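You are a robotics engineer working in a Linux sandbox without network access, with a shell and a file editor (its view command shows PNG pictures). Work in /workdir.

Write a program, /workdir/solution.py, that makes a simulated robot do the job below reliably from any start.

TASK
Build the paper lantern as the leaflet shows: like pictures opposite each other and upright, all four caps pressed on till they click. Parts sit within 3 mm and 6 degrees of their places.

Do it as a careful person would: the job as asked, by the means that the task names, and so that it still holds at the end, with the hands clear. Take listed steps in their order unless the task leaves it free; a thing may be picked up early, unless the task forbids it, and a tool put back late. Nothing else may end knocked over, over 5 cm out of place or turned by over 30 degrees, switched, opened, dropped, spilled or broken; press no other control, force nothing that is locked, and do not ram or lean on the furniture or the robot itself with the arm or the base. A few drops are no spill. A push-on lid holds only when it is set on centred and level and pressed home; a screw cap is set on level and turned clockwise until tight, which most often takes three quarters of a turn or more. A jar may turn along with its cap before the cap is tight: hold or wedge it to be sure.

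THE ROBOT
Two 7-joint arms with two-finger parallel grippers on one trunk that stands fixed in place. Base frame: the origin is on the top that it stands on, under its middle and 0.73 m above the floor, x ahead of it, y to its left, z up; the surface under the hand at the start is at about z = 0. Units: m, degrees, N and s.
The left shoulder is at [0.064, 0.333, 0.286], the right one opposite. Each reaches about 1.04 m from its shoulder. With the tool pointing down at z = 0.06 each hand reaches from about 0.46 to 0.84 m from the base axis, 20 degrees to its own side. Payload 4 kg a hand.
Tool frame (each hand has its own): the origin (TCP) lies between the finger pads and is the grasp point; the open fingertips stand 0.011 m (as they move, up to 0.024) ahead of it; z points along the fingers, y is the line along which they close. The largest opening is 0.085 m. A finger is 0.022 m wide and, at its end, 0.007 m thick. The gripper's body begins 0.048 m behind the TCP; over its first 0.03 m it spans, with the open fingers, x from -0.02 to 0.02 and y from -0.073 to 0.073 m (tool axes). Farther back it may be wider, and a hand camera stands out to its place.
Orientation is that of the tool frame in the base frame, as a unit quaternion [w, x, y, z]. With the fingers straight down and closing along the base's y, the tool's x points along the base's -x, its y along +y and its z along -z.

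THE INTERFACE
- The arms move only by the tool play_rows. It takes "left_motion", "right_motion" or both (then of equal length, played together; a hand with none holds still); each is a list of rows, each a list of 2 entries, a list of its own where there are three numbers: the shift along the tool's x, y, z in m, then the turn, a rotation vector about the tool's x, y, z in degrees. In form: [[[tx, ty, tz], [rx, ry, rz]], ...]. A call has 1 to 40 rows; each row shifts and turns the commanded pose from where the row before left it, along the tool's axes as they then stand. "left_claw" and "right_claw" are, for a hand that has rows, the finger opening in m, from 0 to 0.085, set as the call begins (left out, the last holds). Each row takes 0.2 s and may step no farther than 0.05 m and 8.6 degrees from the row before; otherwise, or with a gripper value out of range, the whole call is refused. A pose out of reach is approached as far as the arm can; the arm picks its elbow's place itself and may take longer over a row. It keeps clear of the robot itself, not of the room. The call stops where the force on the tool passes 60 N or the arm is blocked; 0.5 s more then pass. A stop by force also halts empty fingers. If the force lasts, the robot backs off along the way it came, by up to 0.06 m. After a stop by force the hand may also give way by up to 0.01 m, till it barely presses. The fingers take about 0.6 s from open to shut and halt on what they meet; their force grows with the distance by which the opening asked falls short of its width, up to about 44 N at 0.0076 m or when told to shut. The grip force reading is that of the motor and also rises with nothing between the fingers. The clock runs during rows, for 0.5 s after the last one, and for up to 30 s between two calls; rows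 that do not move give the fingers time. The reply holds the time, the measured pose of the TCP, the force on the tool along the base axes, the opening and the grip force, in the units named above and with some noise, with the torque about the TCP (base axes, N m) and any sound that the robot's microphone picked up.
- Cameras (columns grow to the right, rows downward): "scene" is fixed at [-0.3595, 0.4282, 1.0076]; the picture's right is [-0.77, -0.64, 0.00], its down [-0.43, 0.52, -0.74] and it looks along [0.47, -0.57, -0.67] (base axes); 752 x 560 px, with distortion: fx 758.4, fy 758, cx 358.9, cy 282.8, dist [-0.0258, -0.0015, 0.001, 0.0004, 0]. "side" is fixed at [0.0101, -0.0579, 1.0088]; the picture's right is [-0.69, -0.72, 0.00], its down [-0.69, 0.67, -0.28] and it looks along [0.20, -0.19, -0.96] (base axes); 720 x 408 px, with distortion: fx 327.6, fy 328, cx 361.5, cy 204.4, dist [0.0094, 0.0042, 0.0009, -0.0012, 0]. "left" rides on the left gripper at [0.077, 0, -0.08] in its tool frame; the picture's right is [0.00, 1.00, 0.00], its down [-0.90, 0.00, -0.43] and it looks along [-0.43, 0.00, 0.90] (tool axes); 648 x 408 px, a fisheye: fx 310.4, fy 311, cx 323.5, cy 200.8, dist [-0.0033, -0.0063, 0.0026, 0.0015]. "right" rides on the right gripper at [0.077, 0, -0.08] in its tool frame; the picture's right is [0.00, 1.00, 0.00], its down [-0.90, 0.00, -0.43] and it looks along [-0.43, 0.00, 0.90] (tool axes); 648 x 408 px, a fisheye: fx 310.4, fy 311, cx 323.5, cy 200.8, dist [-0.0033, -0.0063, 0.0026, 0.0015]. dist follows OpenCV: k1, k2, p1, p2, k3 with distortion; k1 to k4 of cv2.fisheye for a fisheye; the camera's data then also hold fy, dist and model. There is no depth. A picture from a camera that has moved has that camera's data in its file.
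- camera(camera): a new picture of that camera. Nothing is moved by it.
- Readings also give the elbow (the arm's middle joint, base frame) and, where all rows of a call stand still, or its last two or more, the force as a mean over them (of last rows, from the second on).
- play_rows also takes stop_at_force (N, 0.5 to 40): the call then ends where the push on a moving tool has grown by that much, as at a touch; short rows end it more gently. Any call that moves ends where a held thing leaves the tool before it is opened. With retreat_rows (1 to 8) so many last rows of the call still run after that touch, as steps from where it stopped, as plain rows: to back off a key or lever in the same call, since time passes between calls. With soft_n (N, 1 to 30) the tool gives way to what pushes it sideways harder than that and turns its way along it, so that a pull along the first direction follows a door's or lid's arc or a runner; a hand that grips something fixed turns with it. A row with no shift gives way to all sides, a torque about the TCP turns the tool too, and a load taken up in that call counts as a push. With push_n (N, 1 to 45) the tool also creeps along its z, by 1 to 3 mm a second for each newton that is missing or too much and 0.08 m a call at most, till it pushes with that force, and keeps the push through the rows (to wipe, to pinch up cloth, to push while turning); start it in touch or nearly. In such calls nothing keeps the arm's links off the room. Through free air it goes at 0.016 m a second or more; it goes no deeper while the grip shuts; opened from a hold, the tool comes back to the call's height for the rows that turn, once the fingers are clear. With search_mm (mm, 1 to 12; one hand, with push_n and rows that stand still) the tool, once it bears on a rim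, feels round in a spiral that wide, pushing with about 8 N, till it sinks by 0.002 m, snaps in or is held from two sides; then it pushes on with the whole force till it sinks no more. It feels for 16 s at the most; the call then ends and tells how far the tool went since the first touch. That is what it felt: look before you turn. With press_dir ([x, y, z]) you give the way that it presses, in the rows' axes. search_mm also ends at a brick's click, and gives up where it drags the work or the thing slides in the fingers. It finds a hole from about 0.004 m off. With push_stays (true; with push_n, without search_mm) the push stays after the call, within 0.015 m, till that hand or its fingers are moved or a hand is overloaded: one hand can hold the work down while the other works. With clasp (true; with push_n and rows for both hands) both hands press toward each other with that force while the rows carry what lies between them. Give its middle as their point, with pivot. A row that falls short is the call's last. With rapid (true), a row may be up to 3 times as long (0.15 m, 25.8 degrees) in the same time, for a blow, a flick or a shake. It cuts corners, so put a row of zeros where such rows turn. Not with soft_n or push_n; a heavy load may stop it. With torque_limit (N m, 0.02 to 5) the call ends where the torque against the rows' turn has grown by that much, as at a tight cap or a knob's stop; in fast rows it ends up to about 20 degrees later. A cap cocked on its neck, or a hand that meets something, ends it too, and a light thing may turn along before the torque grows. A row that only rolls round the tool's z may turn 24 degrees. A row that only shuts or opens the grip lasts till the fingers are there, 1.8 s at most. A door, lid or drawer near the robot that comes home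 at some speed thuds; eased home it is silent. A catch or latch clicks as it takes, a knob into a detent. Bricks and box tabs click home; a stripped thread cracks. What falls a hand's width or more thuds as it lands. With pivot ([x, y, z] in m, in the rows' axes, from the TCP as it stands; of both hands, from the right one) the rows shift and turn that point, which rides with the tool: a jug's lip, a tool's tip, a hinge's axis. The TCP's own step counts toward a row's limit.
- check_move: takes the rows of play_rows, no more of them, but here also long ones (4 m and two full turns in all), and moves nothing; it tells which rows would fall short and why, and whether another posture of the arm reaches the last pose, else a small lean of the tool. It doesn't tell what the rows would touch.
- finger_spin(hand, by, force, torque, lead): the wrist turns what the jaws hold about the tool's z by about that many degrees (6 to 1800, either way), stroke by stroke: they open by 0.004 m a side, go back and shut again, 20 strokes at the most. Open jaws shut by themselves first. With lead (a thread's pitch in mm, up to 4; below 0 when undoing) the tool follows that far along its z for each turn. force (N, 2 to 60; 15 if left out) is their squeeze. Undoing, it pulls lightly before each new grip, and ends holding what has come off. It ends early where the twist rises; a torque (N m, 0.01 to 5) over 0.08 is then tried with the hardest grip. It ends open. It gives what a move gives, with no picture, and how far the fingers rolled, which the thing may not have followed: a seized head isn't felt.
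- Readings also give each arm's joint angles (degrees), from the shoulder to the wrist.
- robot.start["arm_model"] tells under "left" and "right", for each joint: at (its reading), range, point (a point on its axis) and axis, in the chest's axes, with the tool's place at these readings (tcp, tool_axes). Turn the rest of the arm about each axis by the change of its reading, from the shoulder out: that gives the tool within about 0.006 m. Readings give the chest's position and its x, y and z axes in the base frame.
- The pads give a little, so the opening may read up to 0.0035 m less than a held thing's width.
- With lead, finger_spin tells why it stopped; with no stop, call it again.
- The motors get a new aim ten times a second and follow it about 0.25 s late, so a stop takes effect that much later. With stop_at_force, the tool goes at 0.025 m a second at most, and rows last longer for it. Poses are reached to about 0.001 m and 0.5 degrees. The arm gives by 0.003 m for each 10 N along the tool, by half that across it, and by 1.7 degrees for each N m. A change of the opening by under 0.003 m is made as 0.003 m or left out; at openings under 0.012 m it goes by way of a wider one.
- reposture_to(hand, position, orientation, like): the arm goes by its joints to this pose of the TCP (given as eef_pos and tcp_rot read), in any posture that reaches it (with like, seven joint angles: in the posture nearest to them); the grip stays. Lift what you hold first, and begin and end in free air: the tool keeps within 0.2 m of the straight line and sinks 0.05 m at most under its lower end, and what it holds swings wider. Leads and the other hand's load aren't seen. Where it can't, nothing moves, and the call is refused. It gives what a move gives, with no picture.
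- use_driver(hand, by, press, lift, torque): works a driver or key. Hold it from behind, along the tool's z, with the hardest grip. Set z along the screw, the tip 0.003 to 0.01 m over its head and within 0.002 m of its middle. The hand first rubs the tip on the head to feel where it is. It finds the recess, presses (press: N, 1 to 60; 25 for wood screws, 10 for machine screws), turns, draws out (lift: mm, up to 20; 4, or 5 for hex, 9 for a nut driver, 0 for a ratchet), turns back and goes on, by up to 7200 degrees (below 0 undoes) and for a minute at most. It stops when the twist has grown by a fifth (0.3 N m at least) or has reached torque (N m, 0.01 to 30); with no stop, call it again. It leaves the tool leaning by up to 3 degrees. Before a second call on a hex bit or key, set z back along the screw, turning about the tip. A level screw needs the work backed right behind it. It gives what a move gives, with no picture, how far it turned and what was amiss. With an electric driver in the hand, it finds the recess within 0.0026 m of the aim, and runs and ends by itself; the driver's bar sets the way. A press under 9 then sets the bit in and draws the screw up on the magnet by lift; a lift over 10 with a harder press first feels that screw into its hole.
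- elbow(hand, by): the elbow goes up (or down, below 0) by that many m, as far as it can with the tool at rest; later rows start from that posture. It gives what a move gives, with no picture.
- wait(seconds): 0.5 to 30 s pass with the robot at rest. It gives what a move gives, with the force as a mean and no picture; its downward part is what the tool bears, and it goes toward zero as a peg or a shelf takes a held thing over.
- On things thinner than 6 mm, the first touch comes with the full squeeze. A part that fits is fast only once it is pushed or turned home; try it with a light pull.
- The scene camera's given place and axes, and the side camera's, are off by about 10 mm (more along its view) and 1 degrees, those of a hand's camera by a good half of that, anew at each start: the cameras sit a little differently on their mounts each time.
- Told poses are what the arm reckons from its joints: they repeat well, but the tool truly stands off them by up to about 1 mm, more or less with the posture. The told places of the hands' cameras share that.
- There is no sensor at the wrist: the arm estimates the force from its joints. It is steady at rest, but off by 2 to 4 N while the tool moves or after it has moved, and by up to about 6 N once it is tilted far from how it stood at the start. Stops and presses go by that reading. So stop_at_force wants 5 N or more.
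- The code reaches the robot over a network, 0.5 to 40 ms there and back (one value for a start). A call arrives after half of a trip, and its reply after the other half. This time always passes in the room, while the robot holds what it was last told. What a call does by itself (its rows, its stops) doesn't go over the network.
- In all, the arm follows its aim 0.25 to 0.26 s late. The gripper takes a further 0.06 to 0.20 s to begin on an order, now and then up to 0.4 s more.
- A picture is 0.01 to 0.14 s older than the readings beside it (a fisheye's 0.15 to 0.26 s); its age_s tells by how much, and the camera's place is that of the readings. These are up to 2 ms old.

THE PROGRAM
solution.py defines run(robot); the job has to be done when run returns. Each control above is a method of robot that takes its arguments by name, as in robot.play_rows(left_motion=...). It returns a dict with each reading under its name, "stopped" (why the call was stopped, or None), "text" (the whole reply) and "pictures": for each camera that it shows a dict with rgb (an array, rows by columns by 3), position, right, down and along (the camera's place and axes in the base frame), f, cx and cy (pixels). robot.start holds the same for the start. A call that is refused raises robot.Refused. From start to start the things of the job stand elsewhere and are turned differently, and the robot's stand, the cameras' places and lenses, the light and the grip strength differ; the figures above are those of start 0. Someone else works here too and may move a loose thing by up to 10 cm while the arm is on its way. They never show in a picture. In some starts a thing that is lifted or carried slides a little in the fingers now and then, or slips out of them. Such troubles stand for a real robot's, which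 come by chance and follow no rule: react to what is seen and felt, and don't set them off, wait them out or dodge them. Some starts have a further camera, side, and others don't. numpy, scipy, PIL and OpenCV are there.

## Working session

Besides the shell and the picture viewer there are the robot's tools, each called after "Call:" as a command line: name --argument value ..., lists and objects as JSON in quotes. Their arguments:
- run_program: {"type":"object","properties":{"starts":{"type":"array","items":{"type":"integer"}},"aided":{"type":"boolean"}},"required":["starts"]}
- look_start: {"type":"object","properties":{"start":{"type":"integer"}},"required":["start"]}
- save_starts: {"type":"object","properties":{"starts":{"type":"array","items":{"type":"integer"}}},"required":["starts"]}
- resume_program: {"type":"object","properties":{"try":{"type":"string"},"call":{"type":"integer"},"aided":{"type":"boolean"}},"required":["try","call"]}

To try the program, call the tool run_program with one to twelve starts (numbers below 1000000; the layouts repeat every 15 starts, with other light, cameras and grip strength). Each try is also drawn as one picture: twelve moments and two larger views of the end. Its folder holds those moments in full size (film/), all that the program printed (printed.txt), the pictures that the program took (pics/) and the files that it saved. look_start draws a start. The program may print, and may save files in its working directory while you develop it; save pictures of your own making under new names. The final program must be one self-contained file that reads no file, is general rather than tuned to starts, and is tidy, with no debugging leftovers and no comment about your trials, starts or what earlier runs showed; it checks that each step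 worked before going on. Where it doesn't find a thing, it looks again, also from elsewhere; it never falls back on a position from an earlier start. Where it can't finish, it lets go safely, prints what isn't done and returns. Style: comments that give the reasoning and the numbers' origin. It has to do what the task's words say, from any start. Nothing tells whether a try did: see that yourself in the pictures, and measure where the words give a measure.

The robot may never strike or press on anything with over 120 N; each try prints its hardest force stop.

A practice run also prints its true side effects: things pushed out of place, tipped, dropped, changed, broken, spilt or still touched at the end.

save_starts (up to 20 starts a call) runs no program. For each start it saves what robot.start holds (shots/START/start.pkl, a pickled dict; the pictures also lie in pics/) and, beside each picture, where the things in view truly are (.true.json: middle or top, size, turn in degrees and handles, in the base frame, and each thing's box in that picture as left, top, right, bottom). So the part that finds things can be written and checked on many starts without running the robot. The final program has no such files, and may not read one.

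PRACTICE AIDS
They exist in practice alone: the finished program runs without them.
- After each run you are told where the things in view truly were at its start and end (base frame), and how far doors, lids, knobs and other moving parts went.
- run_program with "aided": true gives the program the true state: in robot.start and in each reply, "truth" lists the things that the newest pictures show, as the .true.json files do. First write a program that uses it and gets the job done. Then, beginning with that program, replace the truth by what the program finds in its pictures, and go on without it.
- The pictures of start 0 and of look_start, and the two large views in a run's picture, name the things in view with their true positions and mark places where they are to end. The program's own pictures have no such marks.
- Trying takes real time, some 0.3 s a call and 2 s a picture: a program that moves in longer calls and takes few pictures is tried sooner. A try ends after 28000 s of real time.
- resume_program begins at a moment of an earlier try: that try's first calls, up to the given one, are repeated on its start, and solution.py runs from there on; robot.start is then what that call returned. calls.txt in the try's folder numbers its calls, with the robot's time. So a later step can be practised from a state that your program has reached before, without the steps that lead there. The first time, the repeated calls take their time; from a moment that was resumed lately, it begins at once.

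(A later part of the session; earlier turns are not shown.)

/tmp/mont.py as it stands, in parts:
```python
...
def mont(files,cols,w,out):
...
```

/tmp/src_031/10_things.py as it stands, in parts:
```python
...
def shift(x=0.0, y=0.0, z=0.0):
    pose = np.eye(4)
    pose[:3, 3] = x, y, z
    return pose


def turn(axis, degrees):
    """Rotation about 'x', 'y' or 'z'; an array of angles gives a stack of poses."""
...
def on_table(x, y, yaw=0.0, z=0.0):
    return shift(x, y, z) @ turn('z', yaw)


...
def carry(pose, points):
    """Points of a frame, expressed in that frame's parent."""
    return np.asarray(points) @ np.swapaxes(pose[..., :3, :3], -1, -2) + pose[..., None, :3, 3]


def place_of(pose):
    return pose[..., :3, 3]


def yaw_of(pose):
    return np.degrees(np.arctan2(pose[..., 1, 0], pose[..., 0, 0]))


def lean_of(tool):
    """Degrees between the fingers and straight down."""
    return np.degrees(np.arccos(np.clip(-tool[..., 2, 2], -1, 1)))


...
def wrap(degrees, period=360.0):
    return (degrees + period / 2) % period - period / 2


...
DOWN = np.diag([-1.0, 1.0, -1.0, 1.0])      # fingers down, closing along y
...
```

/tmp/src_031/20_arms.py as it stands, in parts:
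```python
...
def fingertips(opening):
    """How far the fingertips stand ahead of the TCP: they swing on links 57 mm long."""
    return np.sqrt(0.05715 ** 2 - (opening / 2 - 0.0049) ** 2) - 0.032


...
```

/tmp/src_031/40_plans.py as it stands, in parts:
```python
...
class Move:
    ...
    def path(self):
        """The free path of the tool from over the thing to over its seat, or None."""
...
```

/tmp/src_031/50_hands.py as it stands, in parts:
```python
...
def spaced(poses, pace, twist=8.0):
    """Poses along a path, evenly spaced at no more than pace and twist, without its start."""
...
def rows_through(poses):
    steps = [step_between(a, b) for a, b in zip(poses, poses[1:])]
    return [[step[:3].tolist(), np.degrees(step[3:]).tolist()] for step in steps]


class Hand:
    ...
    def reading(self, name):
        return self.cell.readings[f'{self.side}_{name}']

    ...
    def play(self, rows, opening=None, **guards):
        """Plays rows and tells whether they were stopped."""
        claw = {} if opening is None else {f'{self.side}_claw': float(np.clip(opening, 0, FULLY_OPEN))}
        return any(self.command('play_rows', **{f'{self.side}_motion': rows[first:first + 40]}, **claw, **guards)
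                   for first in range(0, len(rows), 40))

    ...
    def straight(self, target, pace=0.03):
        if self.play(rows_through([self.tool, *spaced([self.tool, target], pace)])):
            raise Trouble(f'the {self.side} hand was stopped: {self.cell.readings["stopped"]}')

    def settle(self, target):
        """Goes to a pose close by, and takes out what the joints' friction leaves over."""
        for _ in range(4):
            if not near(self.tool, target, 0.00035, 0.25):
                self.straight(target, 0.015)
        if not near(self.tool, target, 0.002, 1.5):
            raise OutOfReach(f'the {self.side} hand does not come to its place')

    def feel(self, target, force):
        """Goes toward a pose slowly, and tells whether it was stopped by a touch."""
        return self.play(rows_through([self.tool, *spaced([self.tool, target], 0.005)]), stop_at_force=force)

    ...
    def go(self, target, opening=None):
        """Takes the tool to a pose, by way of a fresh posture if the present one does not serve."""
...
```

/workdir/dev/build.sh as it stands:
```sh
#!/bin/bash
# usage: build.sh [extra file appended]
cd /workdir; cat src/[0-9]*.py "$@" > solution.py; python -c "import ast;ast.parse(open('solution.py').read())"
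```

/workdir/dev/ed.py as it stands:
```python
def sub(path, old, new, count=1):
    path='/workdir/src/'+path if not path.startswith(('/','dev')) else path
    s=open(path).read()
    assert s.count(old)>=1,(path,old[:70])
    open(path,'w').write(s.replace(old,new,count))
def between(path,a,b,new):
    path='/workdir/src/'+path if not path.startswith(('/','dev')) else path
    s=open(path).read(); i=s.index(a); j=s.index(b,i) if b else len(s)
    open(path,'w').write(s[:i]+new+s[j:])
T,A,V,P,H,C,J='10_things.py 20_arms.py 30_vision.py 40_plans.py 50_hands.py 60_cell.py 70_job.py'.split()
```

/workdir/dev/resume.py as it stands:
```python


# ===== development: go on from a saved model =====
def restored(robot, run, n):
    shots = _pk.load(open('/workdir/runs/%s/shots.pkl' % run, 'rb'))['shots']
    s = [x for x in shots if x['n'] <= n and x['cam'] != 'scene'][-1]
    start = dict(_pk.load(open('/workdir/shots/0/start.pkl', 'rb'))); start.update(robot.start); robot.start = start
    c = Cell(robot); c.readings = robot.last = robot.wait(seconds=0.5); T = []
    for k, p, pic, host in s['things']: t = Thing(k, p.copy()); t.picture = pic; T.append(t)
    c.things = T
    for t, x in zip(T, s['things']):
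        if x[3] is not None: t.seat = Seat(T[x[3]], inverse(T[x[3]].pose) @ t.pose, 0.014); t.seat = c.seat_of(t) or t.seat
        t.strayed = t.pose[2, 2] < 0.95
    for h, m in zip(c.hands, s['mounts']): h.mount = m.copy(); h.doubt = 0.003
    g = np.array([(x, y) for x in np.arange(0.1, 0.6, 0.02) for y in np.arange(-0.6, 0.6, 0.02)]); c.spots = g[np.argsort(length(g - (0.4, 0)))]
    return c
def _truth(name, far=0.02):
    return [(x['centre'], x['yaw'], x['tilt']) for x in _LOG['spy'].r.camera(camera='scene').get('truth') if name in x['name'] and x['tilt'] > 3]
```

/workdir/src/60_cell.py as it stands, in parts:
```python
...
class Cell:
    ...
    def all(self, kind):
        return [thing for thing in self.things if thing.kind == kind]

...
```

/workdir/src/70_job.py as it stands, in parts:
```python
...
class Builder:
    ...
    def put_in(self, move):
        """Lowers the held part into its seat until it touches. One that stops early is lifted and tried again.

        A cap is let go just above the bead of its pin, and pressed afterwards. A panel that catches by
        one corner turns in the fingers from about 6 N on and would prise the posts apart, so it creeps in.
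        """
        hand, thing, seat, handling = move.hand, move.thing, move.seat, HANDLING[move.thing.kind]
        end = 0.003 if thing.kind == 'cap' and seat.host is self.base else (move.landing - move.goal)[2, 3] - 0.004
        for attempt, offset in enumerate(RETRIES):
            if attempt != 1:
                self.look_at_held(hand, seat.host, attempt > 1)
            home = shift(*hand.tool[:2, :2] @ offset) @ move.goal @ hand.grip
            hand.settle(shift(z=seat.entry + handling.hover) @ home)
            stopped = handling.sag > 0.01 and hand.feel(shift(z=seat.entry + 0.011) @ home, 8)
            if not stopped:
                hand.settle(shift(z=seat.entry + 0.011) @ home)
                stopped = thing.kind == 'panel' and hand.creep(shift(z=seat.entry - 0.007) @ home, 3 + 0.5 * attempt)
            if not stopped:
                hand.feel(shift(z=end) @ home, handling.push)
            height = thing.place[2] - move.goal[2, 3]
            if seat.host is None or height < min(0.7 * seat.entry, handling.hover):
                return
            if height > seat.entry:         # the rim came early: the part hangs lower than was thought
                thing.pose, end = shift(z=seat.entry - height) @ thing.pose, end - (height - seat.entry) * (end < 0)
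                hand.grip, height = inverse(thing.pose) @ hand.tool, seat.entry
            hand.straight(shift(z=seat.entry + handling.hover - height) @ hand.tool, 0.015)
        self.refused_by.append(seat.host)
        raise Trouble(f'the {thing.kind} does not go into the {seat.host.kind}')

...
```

```bash
cd /workdir && grep -n -B8 -A14 "not where" runs/039_start2009/printed.txt | cut -c1-200 | head -70; echo ------; grep -n -B8 -A14 "not where it was put" runs/039_start2018/printed.txt | cut -c1-200 | head -50
```

```text
73-    [352] look_at_held panel(1) 0.99 by [-0.2 -0.2  0. ] 0.2 err [-0.3  0.4 -0.4] 0.1 t1 toadstool
74-    [356] look_at_held panel(1) 0.97 by [-0.3 -0.3  0.1] 0.2 err [-0.8  0.4 -0.6] -0.2 t0 toadstool
75-    [356] look_at_held base(6) 0.88 by [-0.3  0.1  0. ] 0.0 err [-0.7 -0.3  0.1] -0.2 t0 
76-    [387] check_part base(7) 0.74 by [ 0.3 -0.2  0. ] 0.0 err [-0.4 -0.5  0.1] -0.2 t0 
77-    [387] check_part panel(1) 0.90 by [ 0.7 -0.2  0.6] 0.8 err [0.3 0.5 0.6] -0.0 t0 toadstool
78-MOVE [387] t=490 right panel [ 0.547 -0.211  0.006] to base cost 2 lean 0/0 cpu 0.4
79-    [395] fetch panel rack(4) 0.36 by [-0.6  0.3  0. ] 0.1 err [ 2.4 -0.   0. ] 0.1 t0 
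80-    [395] fetch panel(1) 0.98 by [ 0.1  0.9 -0. ] 0.1 err [-1.4  0.5 -0. ] -0.0 t0 toadstool
81:Going on after this: the panel is not where it was
82-    [412] review panel rack(4) 0.67 by [-3.7  0.7  0. ] 0.1 err [-1.2  0.6  0. ] 0.0 t0 
83-    [412] review base(7) 0.72 by [-0.8  1.2  0. ] 0.1 err [-1.2  0.7  0.1] -0.0 t0 
84-    [412] review cap(1) 0.78 by [-0.1  0.7  0. ] 0.0 err [-1.4  1.1 -0. ] -0.1 t0 
85-    [412] review panel(1) 0.51 by [ 2.2 -0.7 -0. ] 1.2 err [-2.9  0.4 -0. ] -0.1 t0 toadstool
86-    [412] review panel(1) 0.86 by [-0.  -0.2 -0. ] 0.4 err [-2.5  0.9 -0. ] -0.1 t2 fir
87-    [412] review panel(1) 0.89 by [0.2 0.1 0. ] 0.2 err [-2.5  0.7 -0. ] -0.1 t2 fir
88-MOVE [412] t=536 right panel [ 0.544 -0.21   0.006] to base cost 3 lean 1/0 cpu 0.4
89-    [416] fetch panel rack(4) 0.87 by [ 0.3 -0.9 -0. ] 0.1 err [-0.9 -0.3  0. ] 0.1 t0 
90-    [416] fetch panel(1) 0.95 by [ 0.2  0.2 -0. ] 0.1 err [-2.5 -0.2 -0. ] 0.0 t0 toadstool
91-    [431] look_at_held panel(1) 0.98 by [-0.1  0.5  0.1] 0.5 err [-0.4 -0.4 -0.7] -0.1 t1 toadstool
92-    [435] look_at_held panel(1) 0.97 by [ 0.   0.2 -0. ] 0.1 err [-0.2 -0.3 -0.3] -0.0 t1 toadstool
93-    [435] look_at_held base(7) 0.84 by [ 0.  -0.4  0. ] 0.1 err [-1.2  0.3  0.1] -0.1 t0 
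94-    [465] check_part base(8) 0.86 by [-0.  -0.1  0. ] 0.0 err [-1.2  0.2  0.1] -0.2 t0 
95-    [465] check_part panel(1) 0.81 by [-0.3  0.1  0.1] 0.2 err [-1.6  0.   0.1] -0.3 t0 toadstool
--
99-    [484] look_at_held panel(1) 0.96 by [-0.5 -0.  -0.1] 0.1 err [-0.8  1.2  0. ] 0.6 t1 fir
100-    [488] look_at_held panel(1) 0.98 by [ 0.2 -0.1 -0. ] 0.2 err [-0.9  0.4  0.3] 0.6 t0 fir
101-    [488] look_at_held base(8) 0.83 by [-0.2  0.2  0. ] 0.0 err [-1.4  0.4  0.1] -0.2 t0 
102-    [518] check_part base(9) 0.76 by [-0.1  0.1  0. ] 0.1 err [-1.4  0.5  0.1] -0.1 t0 
103-    [518] check_part panel(1) 0.96 by [0.1 0.5 0.1] 0.1 err [-0.4  0.1  0.1] -0.1 t0 fir
104-MOVE [518] t=651 right panel [ 0.45  -0.205  0.006] to base cost 4 lean 0/0 cpu 0.8
105-    [522] fetch panel rack(2) 0.44 by [ 1.9 -0.2  0. ] 0.2 err [4.4 1.1 0. ] 0.4 t0 
106-    [522] fetch panel(1) 0.98 by [-0.4  0.3 -0. ] 0.1 err [-0.2  1.7 -0. ] 0.4 t0 fir
107:Going on after this: the panel is not where it was
108-    [536] review panel rack(2) 0.62 by [-0.5 -0.7 -0. ] 0.0 err [4.  0.4 0. ] 0.5 t0 
109-    [536] review base(9) 0.77 by [0.4 0.7 0. ] 0.1 err [-1.   1.2  0.1] -0.2 t0 
110-    [536] review cap(1) 0.81 by [-0.1 -0.1  0. ] 0.0 err [-1.5  1.  -0. ] -0.1 t0 
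111-    [536] review panel(1) 0.92 by [-0.1 -0.4 -0. ] 0.2 err [-0.8  0.7 -0. ] 0.4 t0 fir
112-MOVE [536] t=677 right panel [ 0.451 -0.206  0.006] to base cost 3 lean 0/0 cpu 0.5
113-    [540] fetch panel rack(2) 0.50 by [ 0.6 -2.   0. ] 0.0 err [ 4.6 -1.6  0. ] 0.5 t0 
114-    [540] fetch panel(1) 0.95 by [-0.   0.9 -0. ] 0.1 err [-0.2 -0.5 -0. ] 0.4 t0 fir
115-    [555] look_at_held panel(1) 0.97 by [-0.2  0.4  0. ] 0.4 err [-0.5  0.   0. ] 0.1 t0 fir
116-    [559] look_at_held panel(1) 0.94 by [-0.1  0.4  0. ] 0.2 err [0.1 0.7 0. ] -0.0 t0 fir
117-    [559] look_at_held base(9) 0.84 by [ 0.2 -0.9  0. ] 0.1 err [-0.8  0.3  0.1] -0.3 t0 
118-    [590] check_part base(10) 0.72 by [-0.5 -0.3  0. ] 0.0 err [-1.3 -0.1  0.1] -0.3 t0 
119-    [590] check_part panel(1) 0.98 by [-0.  -0.3  0.1] 0.2 err [-2.   0.5  0.1] -0.3 t0 fir
120-MOVE [590] t=739 left crown [0.572 0.263 0.   ] to base cost 4 lean 0/0 cpu 10.0
121-    [598] fetch crown(1) 0.96 by [ 0.3 -1.8  0. ] 0.0 err [-0.5 -1.1  0.1] -0.1 t0 
------
47-    [220] look_at_held post(1) 0.77 by [ 0.3 -0.1  0. ] 0.3 err [ 0.4 -1.2 -3. ] -0.2 t1 
48-    [220] look_at_held base(2) 0.96 by [-0.1  0.2  0. ] 0.0 err [0.6 1.1 0.1] -0.2 t0 
49-  [227] t=327.7 play_rows stopped in row 5 (right hand): the force on the tool changed [] [0.101, -0.2346, 0.1569] F [0.1, 0.1, 0.6] 0.0199 20.5
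50-    [230] look_at_held post(1) 0.85 by [ 0.   0.1 -0. ] 0.2 err [ 1.  -0.9 -4. ] -0.1 t2 
51-    [230] look_at_held base(2) 0.95 by [-0.1  0.   0. ] 0.0 err [0.5 1.2 0.1] -0.2 t0 
52-  [240] t=339.2 play_rows stopped in row 5 (right hand): the force on the tool changed [] [0.1015, -0.233, 0.1562] F [1.3, 0.1, 1.3] 0.0199 20.9
53-    [254] check_part base(3) 0.56 by [-0.   0.1  0. ] 0.1 err [0.5 1.3 0.1] -0.1 t0 
54-    [254] check_part post(1) 0.01 by [-0. -0. -0.] 0.0 err [-84.4  76.5  86.5] -51.1 t90 
55:Going on after this: the post is not where it was put
56-    [273] find post(1) 0.02 by [ -1.3  -3.7 -12. ] 0.0 err [-85.6  72.8  74.5] -51.1 t90 
57-    [273] find post(1) 0.02 by [ 2.1 -1.1 13.6] 3.3 err [-83.5  71.7  88.1] -50.6 t90 
58-    [273] find post(1) 0.03 by [  2.4  -4.6 -13.6] 176.8 err [-81.1  67.2  74.5] -50.5 t90 
59-    [273] find post(1) 0.02 by [-2.6  4.7  4.1] 4.0 err [-83.7  71.9  78.6] -50.5 t90 
60-    [273] find post(1) 0.01 by [-0.6  4.6  7.9] 176.2 err [-84.4  76.5  86.5] -51.1 t90 
61-    [273] find post(1) 0.67 by [ 83.6 -75.1 -86.5] 144.2 err [-0.8  1.4  0. ] -179.6 t90 
62-    [273] find post(1) 0.69 by [ 0.1 -0.   0.1] 1.6 err [-0.7  1.3  0.1] -179.6 t90 
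63-    [273] find post(1) 0.88 by [ 0.9  1.3 -0.1] 180.0 err [0.2 2.6 0. ] -179.6 t90 
64-    [273] find post(1) 0.00 by [ 92.1 287.1   0. ] 180.0 err [ 92.3 289.7   0. ] 100.0 t90 
65-    [273] find post(1) 0.11 by [ 0.6 -0.3 76.3] 49.5 err [ 92.9 289.4  76.3] 89.3 t90 
66-    [273] find post(1) 0.00 by [  1.5  -5.7 -76.3] 138.6 err [ 94.4 283.7   0. ] 100.0 t90 
67-    [273] find post(1) 0.10 by [-0.7  1.9 77.4] 49.5 err [ 93.7 285.6  77.4] 89.9 t90 
68-    [273] find post(1) 0.08 by [-95.5 -52.5  -1.8] 148.5 err [ -2.6 236.9  74.5] 43.3 t90 
69-    [273] find post(1) 0.13 by [-16.2   0.3  20.5] 38.1 err [-18.8 237.2  95. ] 42.2 t90 
```

```bash
cd /workdir && grep -n -B6 -A10 "not where" runs/039_start2011/printed.txt | cut -c1-200 | head -30; echo -----;  grep -n -B6 -A10 "not where" runs/039_start2013/printed.txt | cut -c1-200 | head -30; ls runs/039_start2009
```

```text
90-  [443] t=585.9 play_rows stopped in row 26 (right hand): the force on the tool change [] [0.2589, -0.1077, 0.1496] F [0.3, 0.7, 3.5] 0.0051 26.3
91-    [451] check_part base(8) 0.82 by [-0.1 -0.2  0. ] 0.1 err [ 0.7 -0.2  0.1] -0.3 t0 
92-    [451] check_part panel(1) 0.88 by [ 0.3 -0.8  0. ] 0.1 err [0.4 0.3 0. ] -0.3 t0 toadstool
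93-MOVE [451] t=593 left panel [0.3   0.139 0.006] to base cost 3 lean 0/0 cpu 0.7
94-    [459] fetch panel rack(3) 0.45 by [-1.2  0.1  0. ] 0.1 err [-4.1 -0.1  0. ] -0.2 t0 
95-    [459] fetch panel(1) 0.98 by [-2.4  0.4 -0. ] 2.3 err [ 0.   0.1 -0. ] -0.3 t2 fir
96:Going on after this: the panel is not where it was
97-    [480] review panel rack(3) 0.72 by [ 0.6  0.5 -0. ] 0.0 err [-3.5  0.4  0. ] -0.1 t0 
98-    [480] review cap(1) 0.79 by [ 0.5 -0.6  0. ] 0.0 err [ 1.   0.5 -0. ] -0.1 t0 
99-    [480] review cap(1) 0.80 by [ 0.1 -0.1  0. ] 0.0 err [ 0.2  0.7 -0. ] 0.2 t0 
100-    [480] review panel(1) 0.96 by [-0.1 -0.3 -0. ] 0.1 err [ 0.6  0.2 -0. ] -0.2 t2 fir
101-    [480] review panel(1) 0.93 by [-0.1  0.  -0. ] 0.2 err [ 0.7  0.3 -0. ] -0.1 t0 fir
102-MOVE [480] t=641 left panel [0.3   0.139 0.006] to base cost 5 lean 2/0 cpu 0.7
103-    [488] fetch panel rack(3) 0.66 by [-0.7  0.1  0. ] 0.1 err [-4.2  0.5  0. ] -0.2 t0 
104-    [488] fetch panel(1) 0.97 by [0.1 0.4 0. ] 0.1 err [-0.1  0.8 -0. ] -0.2 t2 fir
105-    [503] look_at_held panel(1) 0.85 by [ 0.1 -0.6 -0.1] 0.4 err [0.3 0.4 0.4] -0.2 t2 fir
106-    [507] look_at_held panel(1) 0.93 by [ 0.1 -0.2 -0.1] 0.0 err [-0.9  0.5  0.3] -0.2 t1 fir
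-----
108-    [583] look_at_held crown(1) 0.81 by [-0.2 -0.   0.1] 0.2 err [-0.7  0.7  0.2] -0.4 t0 
109-    [583] look_at_held base(10) 0.56 by [-0.7 -0.3  0. ] 0.1 err [-0.5  0.6  0.1] -0.3 t0 
110-    [600] check_part base(11) 0.70 by [ 0.3 -0.4  0. ] 0.1 err [-0.2  0.2  0.1] -0.2 t0 
111-    [600] check_part crown(1) 0.81 by [ 0.  -0.1  0.3] 0.1 err [-0.2  0.1  0.4] -0.1 t0 
112-MOVE [600] t=762 left cap [0.64  0.173 0.   ] to base cost 1 lean 0/0 cpu 2.0
113-    [607] fetch cap(1) 0.00 by [-0.  0.  0.] 0.0 err [-12.2 -89.6  -0. ] -0.1 t0 
114:Going on after this: the cap is not where it was
115-    [624] review base(11) 0.76 by [-0.6 -0.   0. ] 0.0 err [-0.8  0.2  0.1] -0.2 t0 
116-    [624] review cap(1) 0.71 by [-0.6 -0.5  0. ] 0.0 err [-0.1  0.3 -0. ] 0.0 t0 
117-    [624] review cap(1) 0.73 by [-0.3 -0.5  0. ] 0.0 err [ 0.3  0.2 -0. ] -0.0 t0 
118-    [624] review cap(1) 0.00 by [-0.  0.  0.] 0.0 err [-12.2 -89.6  -0. ] -0.1 t0 
119-    [624] on_crown cap(1) 0.80 by [-240.5 -161.8  169. ] 66.9 err [ -9.7 140.6 169. ] -0.2 t0 
120-    [624] find cap(1) 0.74 by [ 252.3  252.1 -168.9] 66.7 err [-0.3  0.7  0. ] 0.2 t0 
121-    [624] find cap(1) 0.75 by [ 0.  -0.1  0.6] 1.1 err [-0.3  0.6  0.7] -0.0 t0 
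122-    [624] find cap(1) 0.27 by [ 1.9  1.7 -0.6] 179.4 err [1.6 2.4 0. ] -0.0 t0 
123-    [624] find cap(1) 0.58 by [-1.8 -1.5 -6.6] 0.4 err [-0.1  0.9 -6.6] 0.1 t0 
124-    [624] find cap(1) 0.40 by [0.1 0.1 6.6] 120.2 err [0. 1. 0.] -0.3 t0 
calls.txt
film
film.png
log.txt
pics
printed.txt
shots.pkl
solution.py
```

```bash
cd /workdir && awk '$1>=205 && $1<=256' runs/039_start2018/log.txt | cut -c1-260; sed -n 38,54p runs/039_start2018/printed.txt | cut -c1-220
```

```text
205 307.0 r command<straight<settle 1 [-0.7 -0.3  0.8]  -> [0.1018, -0.2344, 0.1717] lean 29.7 yaw 94.8 F [0.4, 0.5, -0.5] op 0.0199 21.3 q [32, 21, -63, 134, 18, 68, -15] 
206 308.4 r command<feel<put_in 6 [14.9  0.2 24.9]  -> [0.1017, -0.2344, 0.1604] lean 29.1 yaw 94.6 F [1.0, 1.4, 0.1] op 0.0199 20.4 q [34, 22, -61, 136, 20, 65, -18] stopped in row 5 (right hand): the force on the tool changed by as much as was asked; the com
207 309.6 r command<straight<put_in 3 [-18.6   0.1 -33.5]  -> [0.1016, -0.2341, 0.1988] lean 29.3 yaw 94.8 F [0.8, 0.3, -0.4] op 0.0199 21.7 q [26, 15, -66, 132, 14, 73, -8] 
208 310.3 r command<straight<settle 1 [ 0.3  7.3 -0. ]  -> [0.1089, -0.2331, 0.1986] lean 29.3 yaw 94.8 F [-0.6, 0.6, -0.6] op 0.0199 20.3 q [26, 16, -65, 131, 15, 73, -8] 
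209 311.0 r command<straight<settle 1 [-0.1 -0.1  0. ]  -> [0.1088, -0.233, 0.1984] lean 29.9 yaw 94.9 F [0.3, 0.9, 0.8] op 0.0199 20.6 q [27, 16, -65, 131, 15, 73, -8] 
210 311.7 r command<straight<settle 1 [-0.3  0.  -0.1]  -> [0.1088, -0.2328, 0.1995] lean 29.4 yaw 95.0 F [0.2, 0.5, -0.4] op 0.0199 20.6 q [26, 15, -66, 131, 15, 73, -7] 
211 312.4 r command<straight<settle 1 [ 0.1 -0.   0.9]  -> [0.1094, -0.234, 0.1983] lean 29.5 yaw 94.9 F [0.3, 0.2, -0.2] op 0.0199 20.9 q [26, 15, -65, 132, 15, 73, -7] 
212 314.1 r command<feel<put_in 6 [13.9 -0.5 22.8]  -> [0.1084, -0.2332, 0.1713] lean 29.9 yaw 94.8 F [1.5, 0.4, 0.4] op 0.0199 20.5 q [32, 21, -62, 134, 19, 68, -14] 
213 314.9 r command<straight<settle 1 [-0.2  0.4 -0.3]  -> [0.1084, -0.2336, 0.1714] lean 29.3 yaw 95.0 F [0.5, 0.1, 0.1] op 0.0199 21.2 q [31, 20, -62, 134, 19, 68, -14] 
214 315.6 r command<straight<settle 1 [ 0.2  0.5 -0.4]  -> [0.1094, -0.233, 0.1723] lean 29.8 yaw 94.4 F [0.7, 1.0, 0.1] op 0.0199 20.7 q [32, 21, -62, 134, 19, 68, -14] 
215 316.3 r command<straight<settle 1 [ 0.2 -0.6  0.6]  -> [0.1086, -0.2327, 0.1715] lean 29.9 yaw 95.2 F [0.4, 0.1, 1.0] op 0.0199 20.4 q [32, 21, -62, 134, 19, 68, -14] 
216 317.0 r command<straight<settle 1 [-0.5  0.2  0.1]  -> [0.1086, -0.2331, 0.1715] lean 29.4 yaw 94.4 F [0.4, 0.0, -0.2] op 0.0199 20.8 q [31, 20, -62, 134, 19, 68, -14] 
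217 318.5 r command<feel<put_in 6 [14.1  0.2 25.2]  -> [0.109, -0.2341, 0.1588] lean 29.5 yaw 94.9 F [0.5, 0.9, 0.3] op 0.0199 21.1 q [34, 23, -60, 135, 21, 65, -16] stopped in row 5 (right hand): the force on the tool changed by as much as was asked; the comm
218 319.6 r command<straight<put_in 3 [-19.6  -0.1 -34.7]  -> [0.1082, -0.2333, 0.1993] lean 29.5 yaw 94.9 F [0.3, 0.1, -1.1] op 0.0199 20.8 q [26, 15, -65, 131, 15, 73, -7] 
219 320.4 r command<steady_look<look_at_held 1 [0. 0. 0.]  -> [0.1082, -0.2333, 0.1991] lean 29.5 yaw 94.9 F [0.3, 0.0, -0.9] op 0.0199 20.9 q [26, 15, -65, 131, 15, 73, -7] 
221 321.4 r command<straight<settle 1 [ 0.3 -6.6  0.4]  -> [0.1026, -0.2337, 0.1991] lean 29.4 yaw 94.9 F [1.9, 0.4, 0.7] op 0.0199 21.3 q [27, 15, -65, 132, 14, 73, -8] 
222 322.3 r command<straight<settle 1 [ 0.2 -1.   0.4]  -> [0.1012, -0.2341, 0.1977] lean 29.1 yaw 95.3 F [0.6, 0.2, -0.7] op 0.0199 21.2 q [26, 15, -65, 132, 14, 72, -7] 
223 323.0 r command<straight<settle 1 [-0.2  0.4 -1. ]  -> [0.1011, -0.234, 0.1988] lean 29.5 yaw 94.9 F [0.8, 0.0, -0.4] op 0.0199 20.9 q [28, 15, -65, 132, 14, 73, -8] 
224 323.8 r command<straight<settle 1 [0.2 0.5 0. ]  -> [0.1016, -0.2329, 0.1991] lean 29.4 yaw 94.5 F [0.9, 0.7, 0.2] op 0.0199 20.7 q [27, 15, -65, 131, 14, 73, -8] 
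225 325.5 r command<feel<put_in 6 [12.7  0.  24.3]  -> [0.1022, -0.2347, 0.1716] lean 29.2 yaw 95.0 F [0.6, 0.4, 0.3] op 0.0199 21.2 q [32, 20, -62, 135, 18, 67, -13] 
226 326.2 r command<straight<settle 1 [ 0.8 -0.5 -0.5]  -> [0.1019, -0.2336, 0.1716] lean 29.6 yaw 94.9 F [0.7, 0.1, 0.0] op 0.0199 20.5 q [33, 20, -61, 134, 18, 68, -14] 
227 327.7 r command<feel<put_in 6 [14.1 -0.2 25.3]  -> [0.101, -0.2346, 0.1569] lean 29.3 yaw 95.0 F [0.1, 0.1, 0.6] op 0.0199 20.5 q [36, 23, -60, 136, 20, 64, -17] stopped in row 5 (right hand): the force on the tool changed by as much as was asked; the comm
228 328.9 r command<straight<put_in 3 [-20.5  -0.2 -36.4]  -> [0.101, -0.2332, 0.1994] lean 29.3 yaw 95.0 F [0.9, -0.3, 0.8] op 0.0199 20.7 q [28, 14, -64, 132, 14, 73, -7] 
229 329.6 r command<steady_look<look_at_held 1 [0. 0. 0.]  -> [0.101, -0.2333, 0.1992] lean 29.3 yaw 95.0 F [0.8, -0.4, 0.9] op 0.0199 21.3 q [28, 14, -64, 132, 14, 73, -7] 
231 330.6 r command<straight<settle 1 [0.9 0.5 0.1]  -> [0.102, -0.2331, 0.1989] lean 29.3 yaw 95.0 F [0.0, -0.5, 0.1] op 0.0199 20.7 q [27, 15, -64, 131, 14, 73, -7] 
232 331.4 r command<straight<settle 1 [ 0.7 -0.5 -0.1]  -> [0.1016, -0.232, 0.1988] lean 29.8 yaw 94.9 F [1.2, 0.3, -0.9] op 0.0199 21.5 q [29, 16, -64, 131, 14, 73, -8] 
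233 332.2 r command<straight<settle 1 [-0.3 -0.2  0.4]  -> [0.1007, -0.2325, 0.1987] lean 29.5 yaw 95.1 F [1.3, -0.2, -0.6] op 0.0199 20.7 q [28, 15, -64, 131, 14, 73, -8] 
234 332.9 r command<straight<settle 1 [-0.   0.7  0.1]  -> [0.1018, -0.232, 0.1988] lean 29.6 yaw 95.2 F [1.0, 0.2, -0.3] op 0.0199 20.7 q [28, 15, -64, 131, 14, 73, -8] 
235 334.6 r command<feel<put_in 6 [13.  -0.2 23.9]  -> [0.102, -0.2334, 0.1704] lean 29.6 yaw 95.1 F [1.2, -0.3, 1.0] op 0.0199 21.2 q [34, 20, -60, 134, 18, 67, -14] 
236 335.3 r command<straight<settle 1 [ 0.2 -0.5 -1.5]  -> [0.1007, -0.2313, 0.1722] lean 29.5 yaw 94.7 F [-0.2, -0.1, 0.4] op 0.0199 20.8 q [33, 20, -61, 134, 17, 68, -14] 
237 336.0 r command<straight<settle 1 [-0.8  0.6  1.1]  -> [0.1021, -0.2331, 0.1711] lean 29.5 yaw 94.9 F [0.1, -0.6, 0.7] op 0.0199 20.7 q [34, 20, -61, 134, 18, 67, -14] 
238 336.9 r command<straight<settle 1 [ 0.3 -0.6 -0.8]  -> [0.1009, -0.2321, 0.1718] lean 29.5 yaw 95.2 F [0.6, 0.9, 0.6] op 0.0199 20.7 q [34, 20, -61, 134, 17, 68, -14] 
239 337.6 r command<straight<settle 1 [-0.3  0.5  0.4]  -> [0.1012, -0.2331, 0.1717] lean 29.4 yaw 95.0 F [0.8, 0.3, -1.7] op 0.0199 20.6 q [34, 20, -61, 134, 17, 67, -14] 
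240 339.2 r command<feel<put_in 6 [14.8  0.3 25. ]  -> [0.1015, -0.233, 0.1562] lean 29.7 yaw 95.0 F [1.3, 0.1, 1.3] op 0.0199 20.9 q [37, 23, -58, 136, 20, 64, -17] stopped in row 5 (right hand): the force on the tool changed by as much as was asked; the comm
241 340.3 r command<set_fingers<deliver 2 [0. 0. 0.] 0.034 -> [0.1015, -0.2331, 0.1562] lean 29.4 yaw 95.1 F [1.4, -0.6, 1.3] op 0.0343 0.1 q [36, 23, -59, 136, 20, 64, -17] 
242 341.8 r command<straight<deliver 5 [  0.   0. -80.]  -> [0.0989, -0.1934, 0.2259] lean 29.3 yaw 95.2 F [0.1, -0.9, 0.8] op 0.0343 0.0 q [32, 16, -62, 123, 13, 80, -8] 
243 342.5 r command<steady_look<check_part 1 [0. 0. 0.]  -> [0.0989, -0.1936, 0.2258] lean 29.5 yaw 95.1 F [0.6, -0.9, 0.9] op 0.0343 0.1 q [32, 16, -62, 123, 13, 80, -8] 
246 345.2 r command<travel<rise 9 [ 137.     7.7 -282. ]  -> [0.0933, 0.0149, 0.4502] lean 0.3 yaw 92.5 F [-0.1, -0.4, 1.1] op 0.0343 0.0 q [34, 12, -65, 74, 11, 101, -4] 
247 348.8 r command<reposture<go<aim_at<view_of 0   -> [0.3726, -0.1797, 0.4503] lean 0.3 yaw 63.3 F [-0.3, 0.4, 0.4] op 0.0343 0.2 q [19, 6, -8, 74, 1, 100, 37] 
248 352.0 r command<reposture<go<aim_at<view_of 0   -> [0.3507, -0.5178, 0.45] lean 0.3 yaw 34.7 F [1.1, 0.6, 1.2] op 0.0343 0.1 q [-32, 5, 2, 75, 0, 100, 68] 
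249 355.3 r command<reposture<go<aim_at<view_of 0   -> [0.0509, -0.6758, 0.4504] lean 0.4 yaw 5.5 F [-0.1, -0.1, 0.4] op 0.0343 0.0 q [-91, 5, 1, 75, 0, 100, 98] 
250 358.4 r command<reposture<go<aim_at<view_of 0   -> [-0.2401, -0.5034, 0.4506] lean 0.2 yaw -23.5 F [-1.1, -0.8, 0.8] op 0.0343 0.0 q [-145, 5, 6, 75, -1, 100, 128] 
252 361.0 r command<travel<go 10 [  55.7 -183.8  314.3] 0.085 -> [-0.0322, -0.3176, 0.237] lean 48.1 yaw -39.0 F [-0.1, 0.7, 0.3] op 0.0851 0.1 q [-152, 16, 11, 126, 7, 85, 130] 
253 361.7 r command<steady_look<view_of 1 [0. 0. 0.]  -> [-0.0326, -0.3177, 0.237] lean 48.1 yaw -39.0 F [0.0, 0.7, 0.6] op 0.0851 0.0 q [-152, 16, 11, 126, 7, 85, 130] 
256 364.8 r command<travel<rise 10 [ -37.6  158.4 -330.3]  -> [-0.2392, -0.5021, 0.4512] lean 0.3 yaw -24.0 F [0.7, 1.4, 0.7] op 0.0851 0.1 q [-143, 4, 8, 75, -1, 100, 127] 
    [170] check_part candle(1) 0.89 by [ 0.3 -0.2 -0.1] 0.1 err [ 1.5  0.3 -0.1] -0.2 t0 
MOVE [170] t=255 right post [ 0.32  -0.499  0.01 ] to base cost 166 lean 30/30 cpu 4.4
    [179] fetch post rack(5) 0.88 by [ 0.3 -0.2  0. ] 0.1 
    [179] fetch post(1) 0.93 by [ 0. -0.  0.] 0.1 err [ 0.8 -0.8 -0.5] -0.3 t0 
    [192] look_at_held post(1) 0.61 by [ 0.3 -0.1  0.3] 0.2 err [ 1.1 -0.7  0.5] -0.3 t0 
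    [196] look_at_held post(1) 0.81 by [ 0.1 -0.2  0.1] 0.3 err [ 0.5 -0.9 -0.1] -0.3 t0 
    [196] look_at_held base(2) 0.96 by [-0.5  0.5  0. ] 0.1 err [0.7 1.  0.1] -0.2 t0 
  [206] t=308.4 play_rows stopped in row 5 (right hand): the force on the tool changed [] [0.1017, -0.2344, 0.1604] F [1.0, 1.4, 0.1] 0.0199 20.4
  [217] t=318.5 play_rows stopped in row 5 (right hand): the force on the tool changed [] [0.109, -0.2341, 0.1588] F [0.5, 0.9, 0.3] 0.0199 21.1
    [220] look_at_held post(1) 0.77 by [ 0.3 -0.1  0. ] 0.3 err [ 0.4 -1.2 -3. ] -0.2 t1 
    [220] look_at_held base(2) 0.96 by [-0.1  0.2  0. ] 0.0 err [0.6 1.1 0.1] -0.2 t0 
  [227] t=327.7 play_rows stopped in row 5 (right hand): the force on the tool changed [] [0.101, -0.2346, 0.1569] F [0.1, 0.1, 0.6] 0.0199 20.5
    [230] look_at_held post(1) 0.85 by [ 0.   0.1 -0. ] 0.2 err [ 1.  -0.9 -4. ] -0.1 t2 
    [230] look_at_held base(2) 0.95 by [-0.1  0.   0. ] 0.0 err [0.5 1.2 0.1] -0.2 t0 
  [240] t=339.2 play_rows stopped in row 5 (right hand): the force on the tool changed [] [0.1015, -0.233, 0.1562] F [1.3, 0.1, 1.3] 0.0199 20.9
    [254] check_part base(3) 0.56 by [-0.   0.1  0. ] 0.1 err [0.5 1.3 0.1] -0.1 t0 
    [254] check_part post(1) 0.01 by [-0. -0. -0.] 0.0 err [-84.4  76.5  86.5] -51.1 t90 
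```

```bash
cd /workdir && python - <<'E'
import sys; sys.path.insert(0,'dev')
from ed import *
sub(J, """            if height > seat.entry:         # the rim came early: the part hangs lower than was thought
                thing.pose, end = shift(z=seat.entry - height) @ thing.pose, end - (height - seat.entry) * (end < 0)
""", """            if height > seat.entry - 0.005:         # it stands on the rim, which tells how far it has slid
                end -= max(0, height - seat.entry) * (end < 0)
                thing.pose = shift(z=seat.entry - height) @ thing.pose
""")
E
for d in runs/0[12]*_start* runs/03[0-2]_start* runs/039_*; do if [ -f $d/printed.txt ] && ! grep -q "NOTE dropping" $d/printed.txt; then s=$(grep -o "the [a-z]* slipped" $d/printed.txt | awk '{print $2}' | tr '\n' ' '); e=$(grep -c "lantern is built" $d/printed.txt); [ -n "$s" ] && echo "$d $s built=$e"; fi; done; ls -d runs/0[12]*_start* runs/03[0-2]_start* runs/039_* | wc -l
```

```text
runs/017_start19 panel  built=0
runs/020_start32 post  built=0
runs/020_start37 panel  built=1
runs/021_start39 post  built=0
runs/023_start37 cap  built=0
runs/023_start45 cap cap  built=0
runs/023_start46 cap cap  built=1
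runs/023_start48 crown cap  built=0
runs/023_start52 crown  built=1
runs/024_start3 panel  built=0
runs/026_start61 panel  built=0
runs/028_start1001 crown  built=0
runs/028_start1003 panel  built=1
runs/028_start1004 post  built=1
runs/028_start1005 cap  built=1
runs/032_start2000 panel  built=0
runs/032_start2001 post panel  built=0
runs/039_start2012 cap  built=1
105
```

```bash
cd /workdir && for r in 017_start19 024_start3 026_start61 032_start2000 032_start2001 020_start37 028_start1003; do echo == $r; grep -B1 "panel slipped" runs/$r/printed.txt | cut -c1-220; grep "^END.*panel" runs/$r/printed.txt; done; cat dev/mont.py | head -30; ls runs/024_start3/film
```

```text
== 017_start19
    [318] fetch panel(1) 0.52/129 by [0.6 0.1 0. ] [-0.   0.  -0.1] err [ 1.3  0.2 -0. ] -0.1 t2 toadstool
Going on after: the panel slipped out of the left hand
END toadstool panel [0.099, 0.029, 0.082] -93.0 15
END fir panel [0.145, 0.023, 0.071] -93.0 2
END toadstool panel [0.235, 0.02, 0.071] -93.0 1
END fir panel [0.19, 0.021, 0.071] -93.0 2
END panel rack [0.166, 0.022, 0.014] -92.0 0
== 024_start3
    [146] look_at_held panel(1) 0.99 by [ 0.  -0.3  0.1] 0.1 err [ 0.3 -1.1  0.3] 0.2 t0 toadstool
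the panel slipped out of the right hand
END toadstool panel [0.535, -0.154, 0.003] -4.0 90
END fir panel [0.467, -0.297, 0.071] 57.0 0
END toadstool panel [0.392, -0.248, 0.071] 57.0 0
END fir panel [0.43, -0.272, 0.071] 57.0 0
== 026_start61
  [422] t=583.6 play_rows stopped in row 14 (right hand): the held thing left the tool ['heard: thud'] [0.2625, -0.0605, 0.3216] F [1.4, 3.3, 1.6] 0.0 30.0
Going on after this: the panel slipped out of the right hand
END toadstool panel [0.272, -0.015, 0.015] -164.0 78
END fir panel [0.252, 0.139, 0.071] -90.0 0
END toadstool panel [0.295, -0.218, 0.091] -162.0 0
END fir panel [0.297, 0.139, 0.071] -90.0 0
== 032_start2000
  [408] t=515.9 play_rows stopped in row 12 (right hand): the held thing left the tool ['heard: thud'] [0.2916, 0.2622, 0.3304] F [-0.1, 0.6, -0.7] 0.0 29.5
Going on after this: the panel slipped out of the right hand
END toadstool panel [0.384, 0.292, 0.091] -160.0 0
END fir panel [0.198, 0.045, 0.071] 64.0 0
END toadstool panel [0.213, 0.231, 0.02] 147.0 90
END fir panel [0.157, 0.064, 0.071] 64.0 0
== 032_start2001
  [514] t=695.6 play_rows stopped in row 14 (right hand): the held thing left the tool ['heard: thud'] [0.4863, -0.1395, 0.3139] F [-1.0, -0.9, 0.4] 0.0 35.2
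Going on after this: the panel slipped out of the right hand
END toadstool panel [0.556, -0.099, 0.014] 146.0 79
END fir panel [0.549, -0.288, 0.071] 86.0 0
END toadstool panel [0.37, 0.034, 0.091] -167.0 0
END fir panel [0.504, -0.285, 0.071] 86.0 0
== 020_start37
    [418] fetch panel(1) 0.99 by [0.2 0.5 0. ] 0.1 err [ 0.3 -1.6 -0. ] 0.5 t0 fir
Going on after this: the panel slipped out of the right hand
END toadstool panel [0.197, -0.034, 0.091] -176.0 0
END fir panel [0.252, 0.027, 0.091] -86.0 0
END toadstool panel [0.19, 0.081, 0.091] -176.0 0
END fir panel [0.136, 0.019, 0.091] -86.0 0
== 028_start1003
Going on after this: the panel slipped out of the right hand
import cv2,numpy as np,sys
def mont(files,cols,w,out):
    ims=[]
    for f in files:
        im=cv2.imread(f) if isinstance(f,str) else f
        h=int(round(w*im.shape[0]/im.shape[1])); ims.append(cv2.resize(im,(w,h),interpolation=cv2.INTER_AREA))
    H=max(i.shape[0] for i in ims)
    ims=[np.vstack([i,np.zeros((H-i.shape[0],w,3),np.uint8)]) for i in ims]
    while len(ims)%cols: ims.append(np.zeros_like(ims[0]))
    cv2.imwrite(out,np.vstack([np.hstack(ims[i:i+cols]) for i in range(0,len(ims),cols)]))
00_0s.png
01_22s.png
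02_40s.png
03_63s.png
04_89s.png
05_107s.png
06_132s.png
07_154s.png
08_196s.png
09_236s.png
10_281s.png
11_309s.png
```

```bash
cd /workdir && python - <<'E'
import sys,glob; sys.path.insert(0,'dev')
from mont import mont
import cv2
fs=[]
for r in ['017_start19','024_start3','026_start61','032_start2000','032_start2001','034_start0']:
    f=sorted(glob.glob(f'runs/{r}/film/*.png'))[-1]; print(f, cv2.imread(f).shape); fs.append(f)
mont(fs,3,640,'/tmp/m.png')
E
```

```text
runs/017_start19/film/11_531s.png (400, 640, 3)
runs/024_start3/film/11_309s.png (400, 640, 3)
runs/026_start61/film/11_645s.png (400, 640, 3)
runs/032_start2000/film/11_604s.png (400, 640, 3)
runs/032_start2001/film/11_762s.png (400, 640, 3)
runs/034_start0/film/11_236s.png (400, 640, 3)
```

View /tmp/m.png

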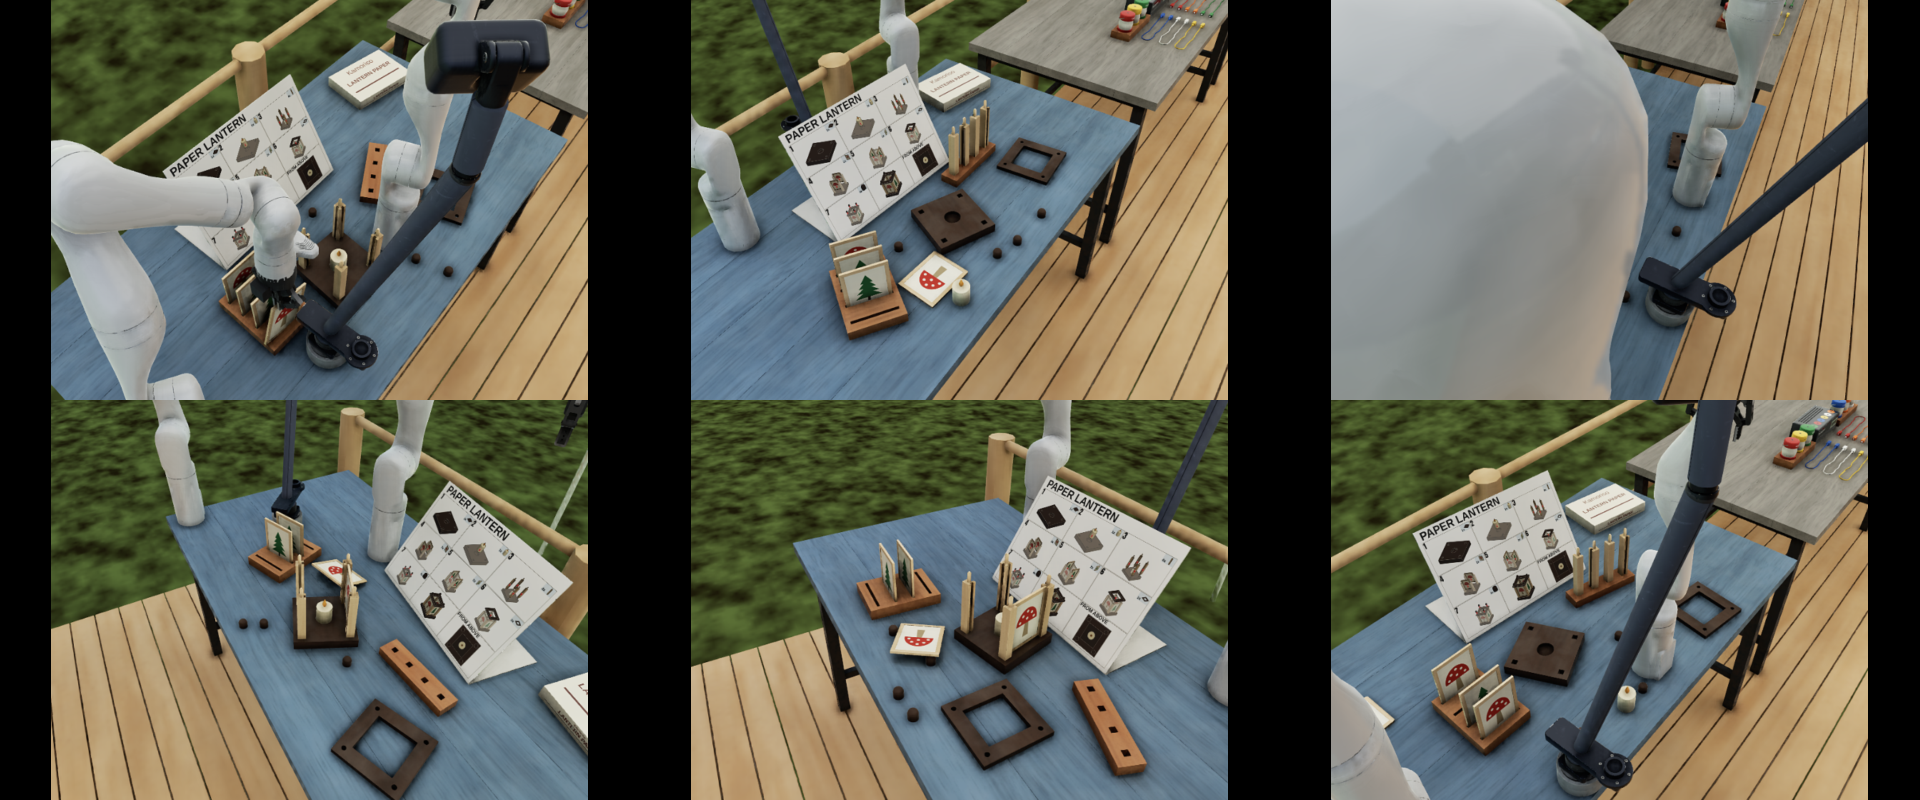

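```bash
cd /workdir && cat > dev/exp8.py <<'E'


def _run(robot):
    cell = restored(robot, '034_start0', 147); hand = cell.hands[1]
    cell.things = [t for t in cell.things if t.kind != 'panel' or t.host]
    rack = cell.all('panel rack')[0]
    def truth():
        T = robot.r.camera(camera='scene').get('truth')
        return [(x['centre'], x['yaw'], x['tilt']) for x in T if ('panel' in x['name'] and (x['centre'][1] > 0.08 or 'rack' in x['name']))]
    def show(what): print(what, place_of(hand.tool), 'lean %.0f' % lean_of(hand.tool), hand.reading('contact_force'), hand.reading('opening'), truth())
    op = 0.05
    def tool(sheet, half, gap): return sheet @ shift(-half - 0.011, 0, gap + fingertips(op)) @ DOWN
    def follow(poses, pace):
        hand.play(rows_through([hand.tool, *spaced([hand.tool, *poses], pace)]))
    def land(sheet, half):
        hand.go(tool(sheet, half + 0.008, 0.04), op); hand.settle(tool(sheet, half + 0.008, 0.012))
        hand.feel(tool(sheet, half + 0.008, -0.005), 8); show('touch')
        ground = hand.tool[2, 3] - fingertips(op)
        print('ground', ground)
        return ground
    (c, yaw, _), = _truth('panel'); print(c, yaw, rack.place, yaw_of(rack.pose))
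    sheet = on_table(c[0], c[1], 180 + wrap(yaw, 90))
    g = land(sheet, 0.052); hand.settle(tool(sheet, 0.06, g + 0.002))
    end = on_table(0.29, c[1], 180 + wrap(yaw_of(rack.pose), 90))
    follow([tool(sheet, 0.052, g + 0.002), tool(end, 0.052, g + 0.002)], 0.008); show('pushed')
    hand.straight(shift(0.005, 0, 0.05) @ hand.tool, 0.015)
    (c, yaw, _), = _truth('panel')
    sheet = on_table(c[0], c[1], -90 + wrap(yaw, 90))
    g = land(sheet, 0.065); hand.settle(tool(sheet, 0.073, g + 0.002))
    wall = rack.pose @ shift(-0.066, 0.02, 0)
    print('wall', place_of(wall), yaw_of(wall))
    def arc(theta, advance, short=0.0):
        p = carry(wall @ shift(advance) @ turn('y', theta), [(-0.13 + short, 0, 0.002)])[0]
        return shift(*p) @ turn('z', yaw_of(wall)) @ shift(-0.011, 0, g + fingertips(op)) @ DOWN
    follow([tool(sheet, 0.065, g + 0.002), arc(0, 0.003)], 0.008); show('at wall')
    last = hand.tool
    for lo, hi in ((0, 10), (10, 30), (30, 50), (50, 70), (70, 85), (85, 94)):
        poses = [arc(t, 0.003 + 0.0003 * min(t, 50), 0.0015 * np.clip((t - 40) / 20, 0, 1)) for t in np.arange(lo + 2, hi + 1, 2)]
        hand.play(rows_through([last, *poses])); last = poses[-1]; show(hi)
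    hand.straight(shift(z=0.03) @ hand.tool, 0.005); show('free')
    robot.wait(seconds=1); show('end')
E
dev/build.sh dev/trace.py dev/resume.py dev/exp8.py
```

```text
(no output)
```

Call:
resume_program --try "034_start0" --call 147 --aided true

```text
start 0: the program ran to its end; ended at 297 s after 49 calls; force stops 0; side effects: none; picture: runs/040_start0/film.png
truly, at the start (base frame, m): lantern base middle [0.272, -0.188, 0.013], turned -66.0 degrees; battery candle middle [0.03, -0.193, 0.036], turned 2.0 degrees; grooved post middle [0.342, -0.397, 0.095], turned -106.0 degrees; grooved post middle [0.329, -0.445, 0.095], turned -16.0 degrees; grooved post middle [0.315, -0.493, 0.095], turned -106.0 degrees; grooved post middle [0.301, -0.541, 0.095], turned 164.0 degrees; toadstool panel middle [0.201, 0.03, 0.071], turned -92.0 degrees; fir panel middle [0.246, 0.029, 0.071], turned -92.0 degrees; toadstool panel middle [0.336, 0.026, 0.071], turned -92.0 degrees; fir panel middle [0.291, 0.027, 0.071], turned -92.0 degrees; crown frame middle [0.061, -0.575, 0.006], turned -9.0 degrees; post cap middle [0.059, -0.069, 0.011], turned -114.0 degrees; post cap middle [0.028, -0.255, 0.011], turned 112.0 degrees; post cap middle [0.17, -0.352, 0.011], turned 143.0 degrees; post cap middle [0.141, -0.434, 0.011], turned -18.0 degrees; panel rack middle [0.266, 0.028, 0.014], turned -92.0 degrees
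truly, at the end (base frame, m): lantern base middle [0.351, -0.382, 0.013], turned -68.0 degrees; battery candle middle [0.03, -0.193, 0.036], turned 2.0 degrees; grooved post middle [0.386, -0.49, 0.095], turned -127.0 degrees; grooved post middle [0.355, -0.529, 0.095], turned -38.0 degrees; grooved post middle [0.325, -0.568, 0.095], turned -128.0 degrees; grooved post middle [0.294, -0.608, 0.095], turned 142.0 degrees; toadstool panel middle [0.294, -0.249, 0.071], turned -67.0 degrees; fir panel middle [0.335, -0.232, 0.071], turned -67.0 degrees; toadstool panel middle [0.411, -0.198, 0.071], turned -67.0 degrees; fir panel middle [0.362, 0.111, 0.003], turned -120.0 degrees; crown frame middle [0.061, -0.575, 0.006], turned -9.0 degrees; post cap middle [0.059, -0.069, 0.011], turned -114.0 degrees; post cap middle [0.028, -0.255, 0.011], turned 112.0 degrees; post cap middle [0.17, -0.352, 0.011], turned 143.0 degrees; panel rack middle [0.353, -0.224, 0.014], turned -67.0 degrees; paper lantern leaflet middle [0.556, -0.318, 0.133], turned -93.0 degrees
```

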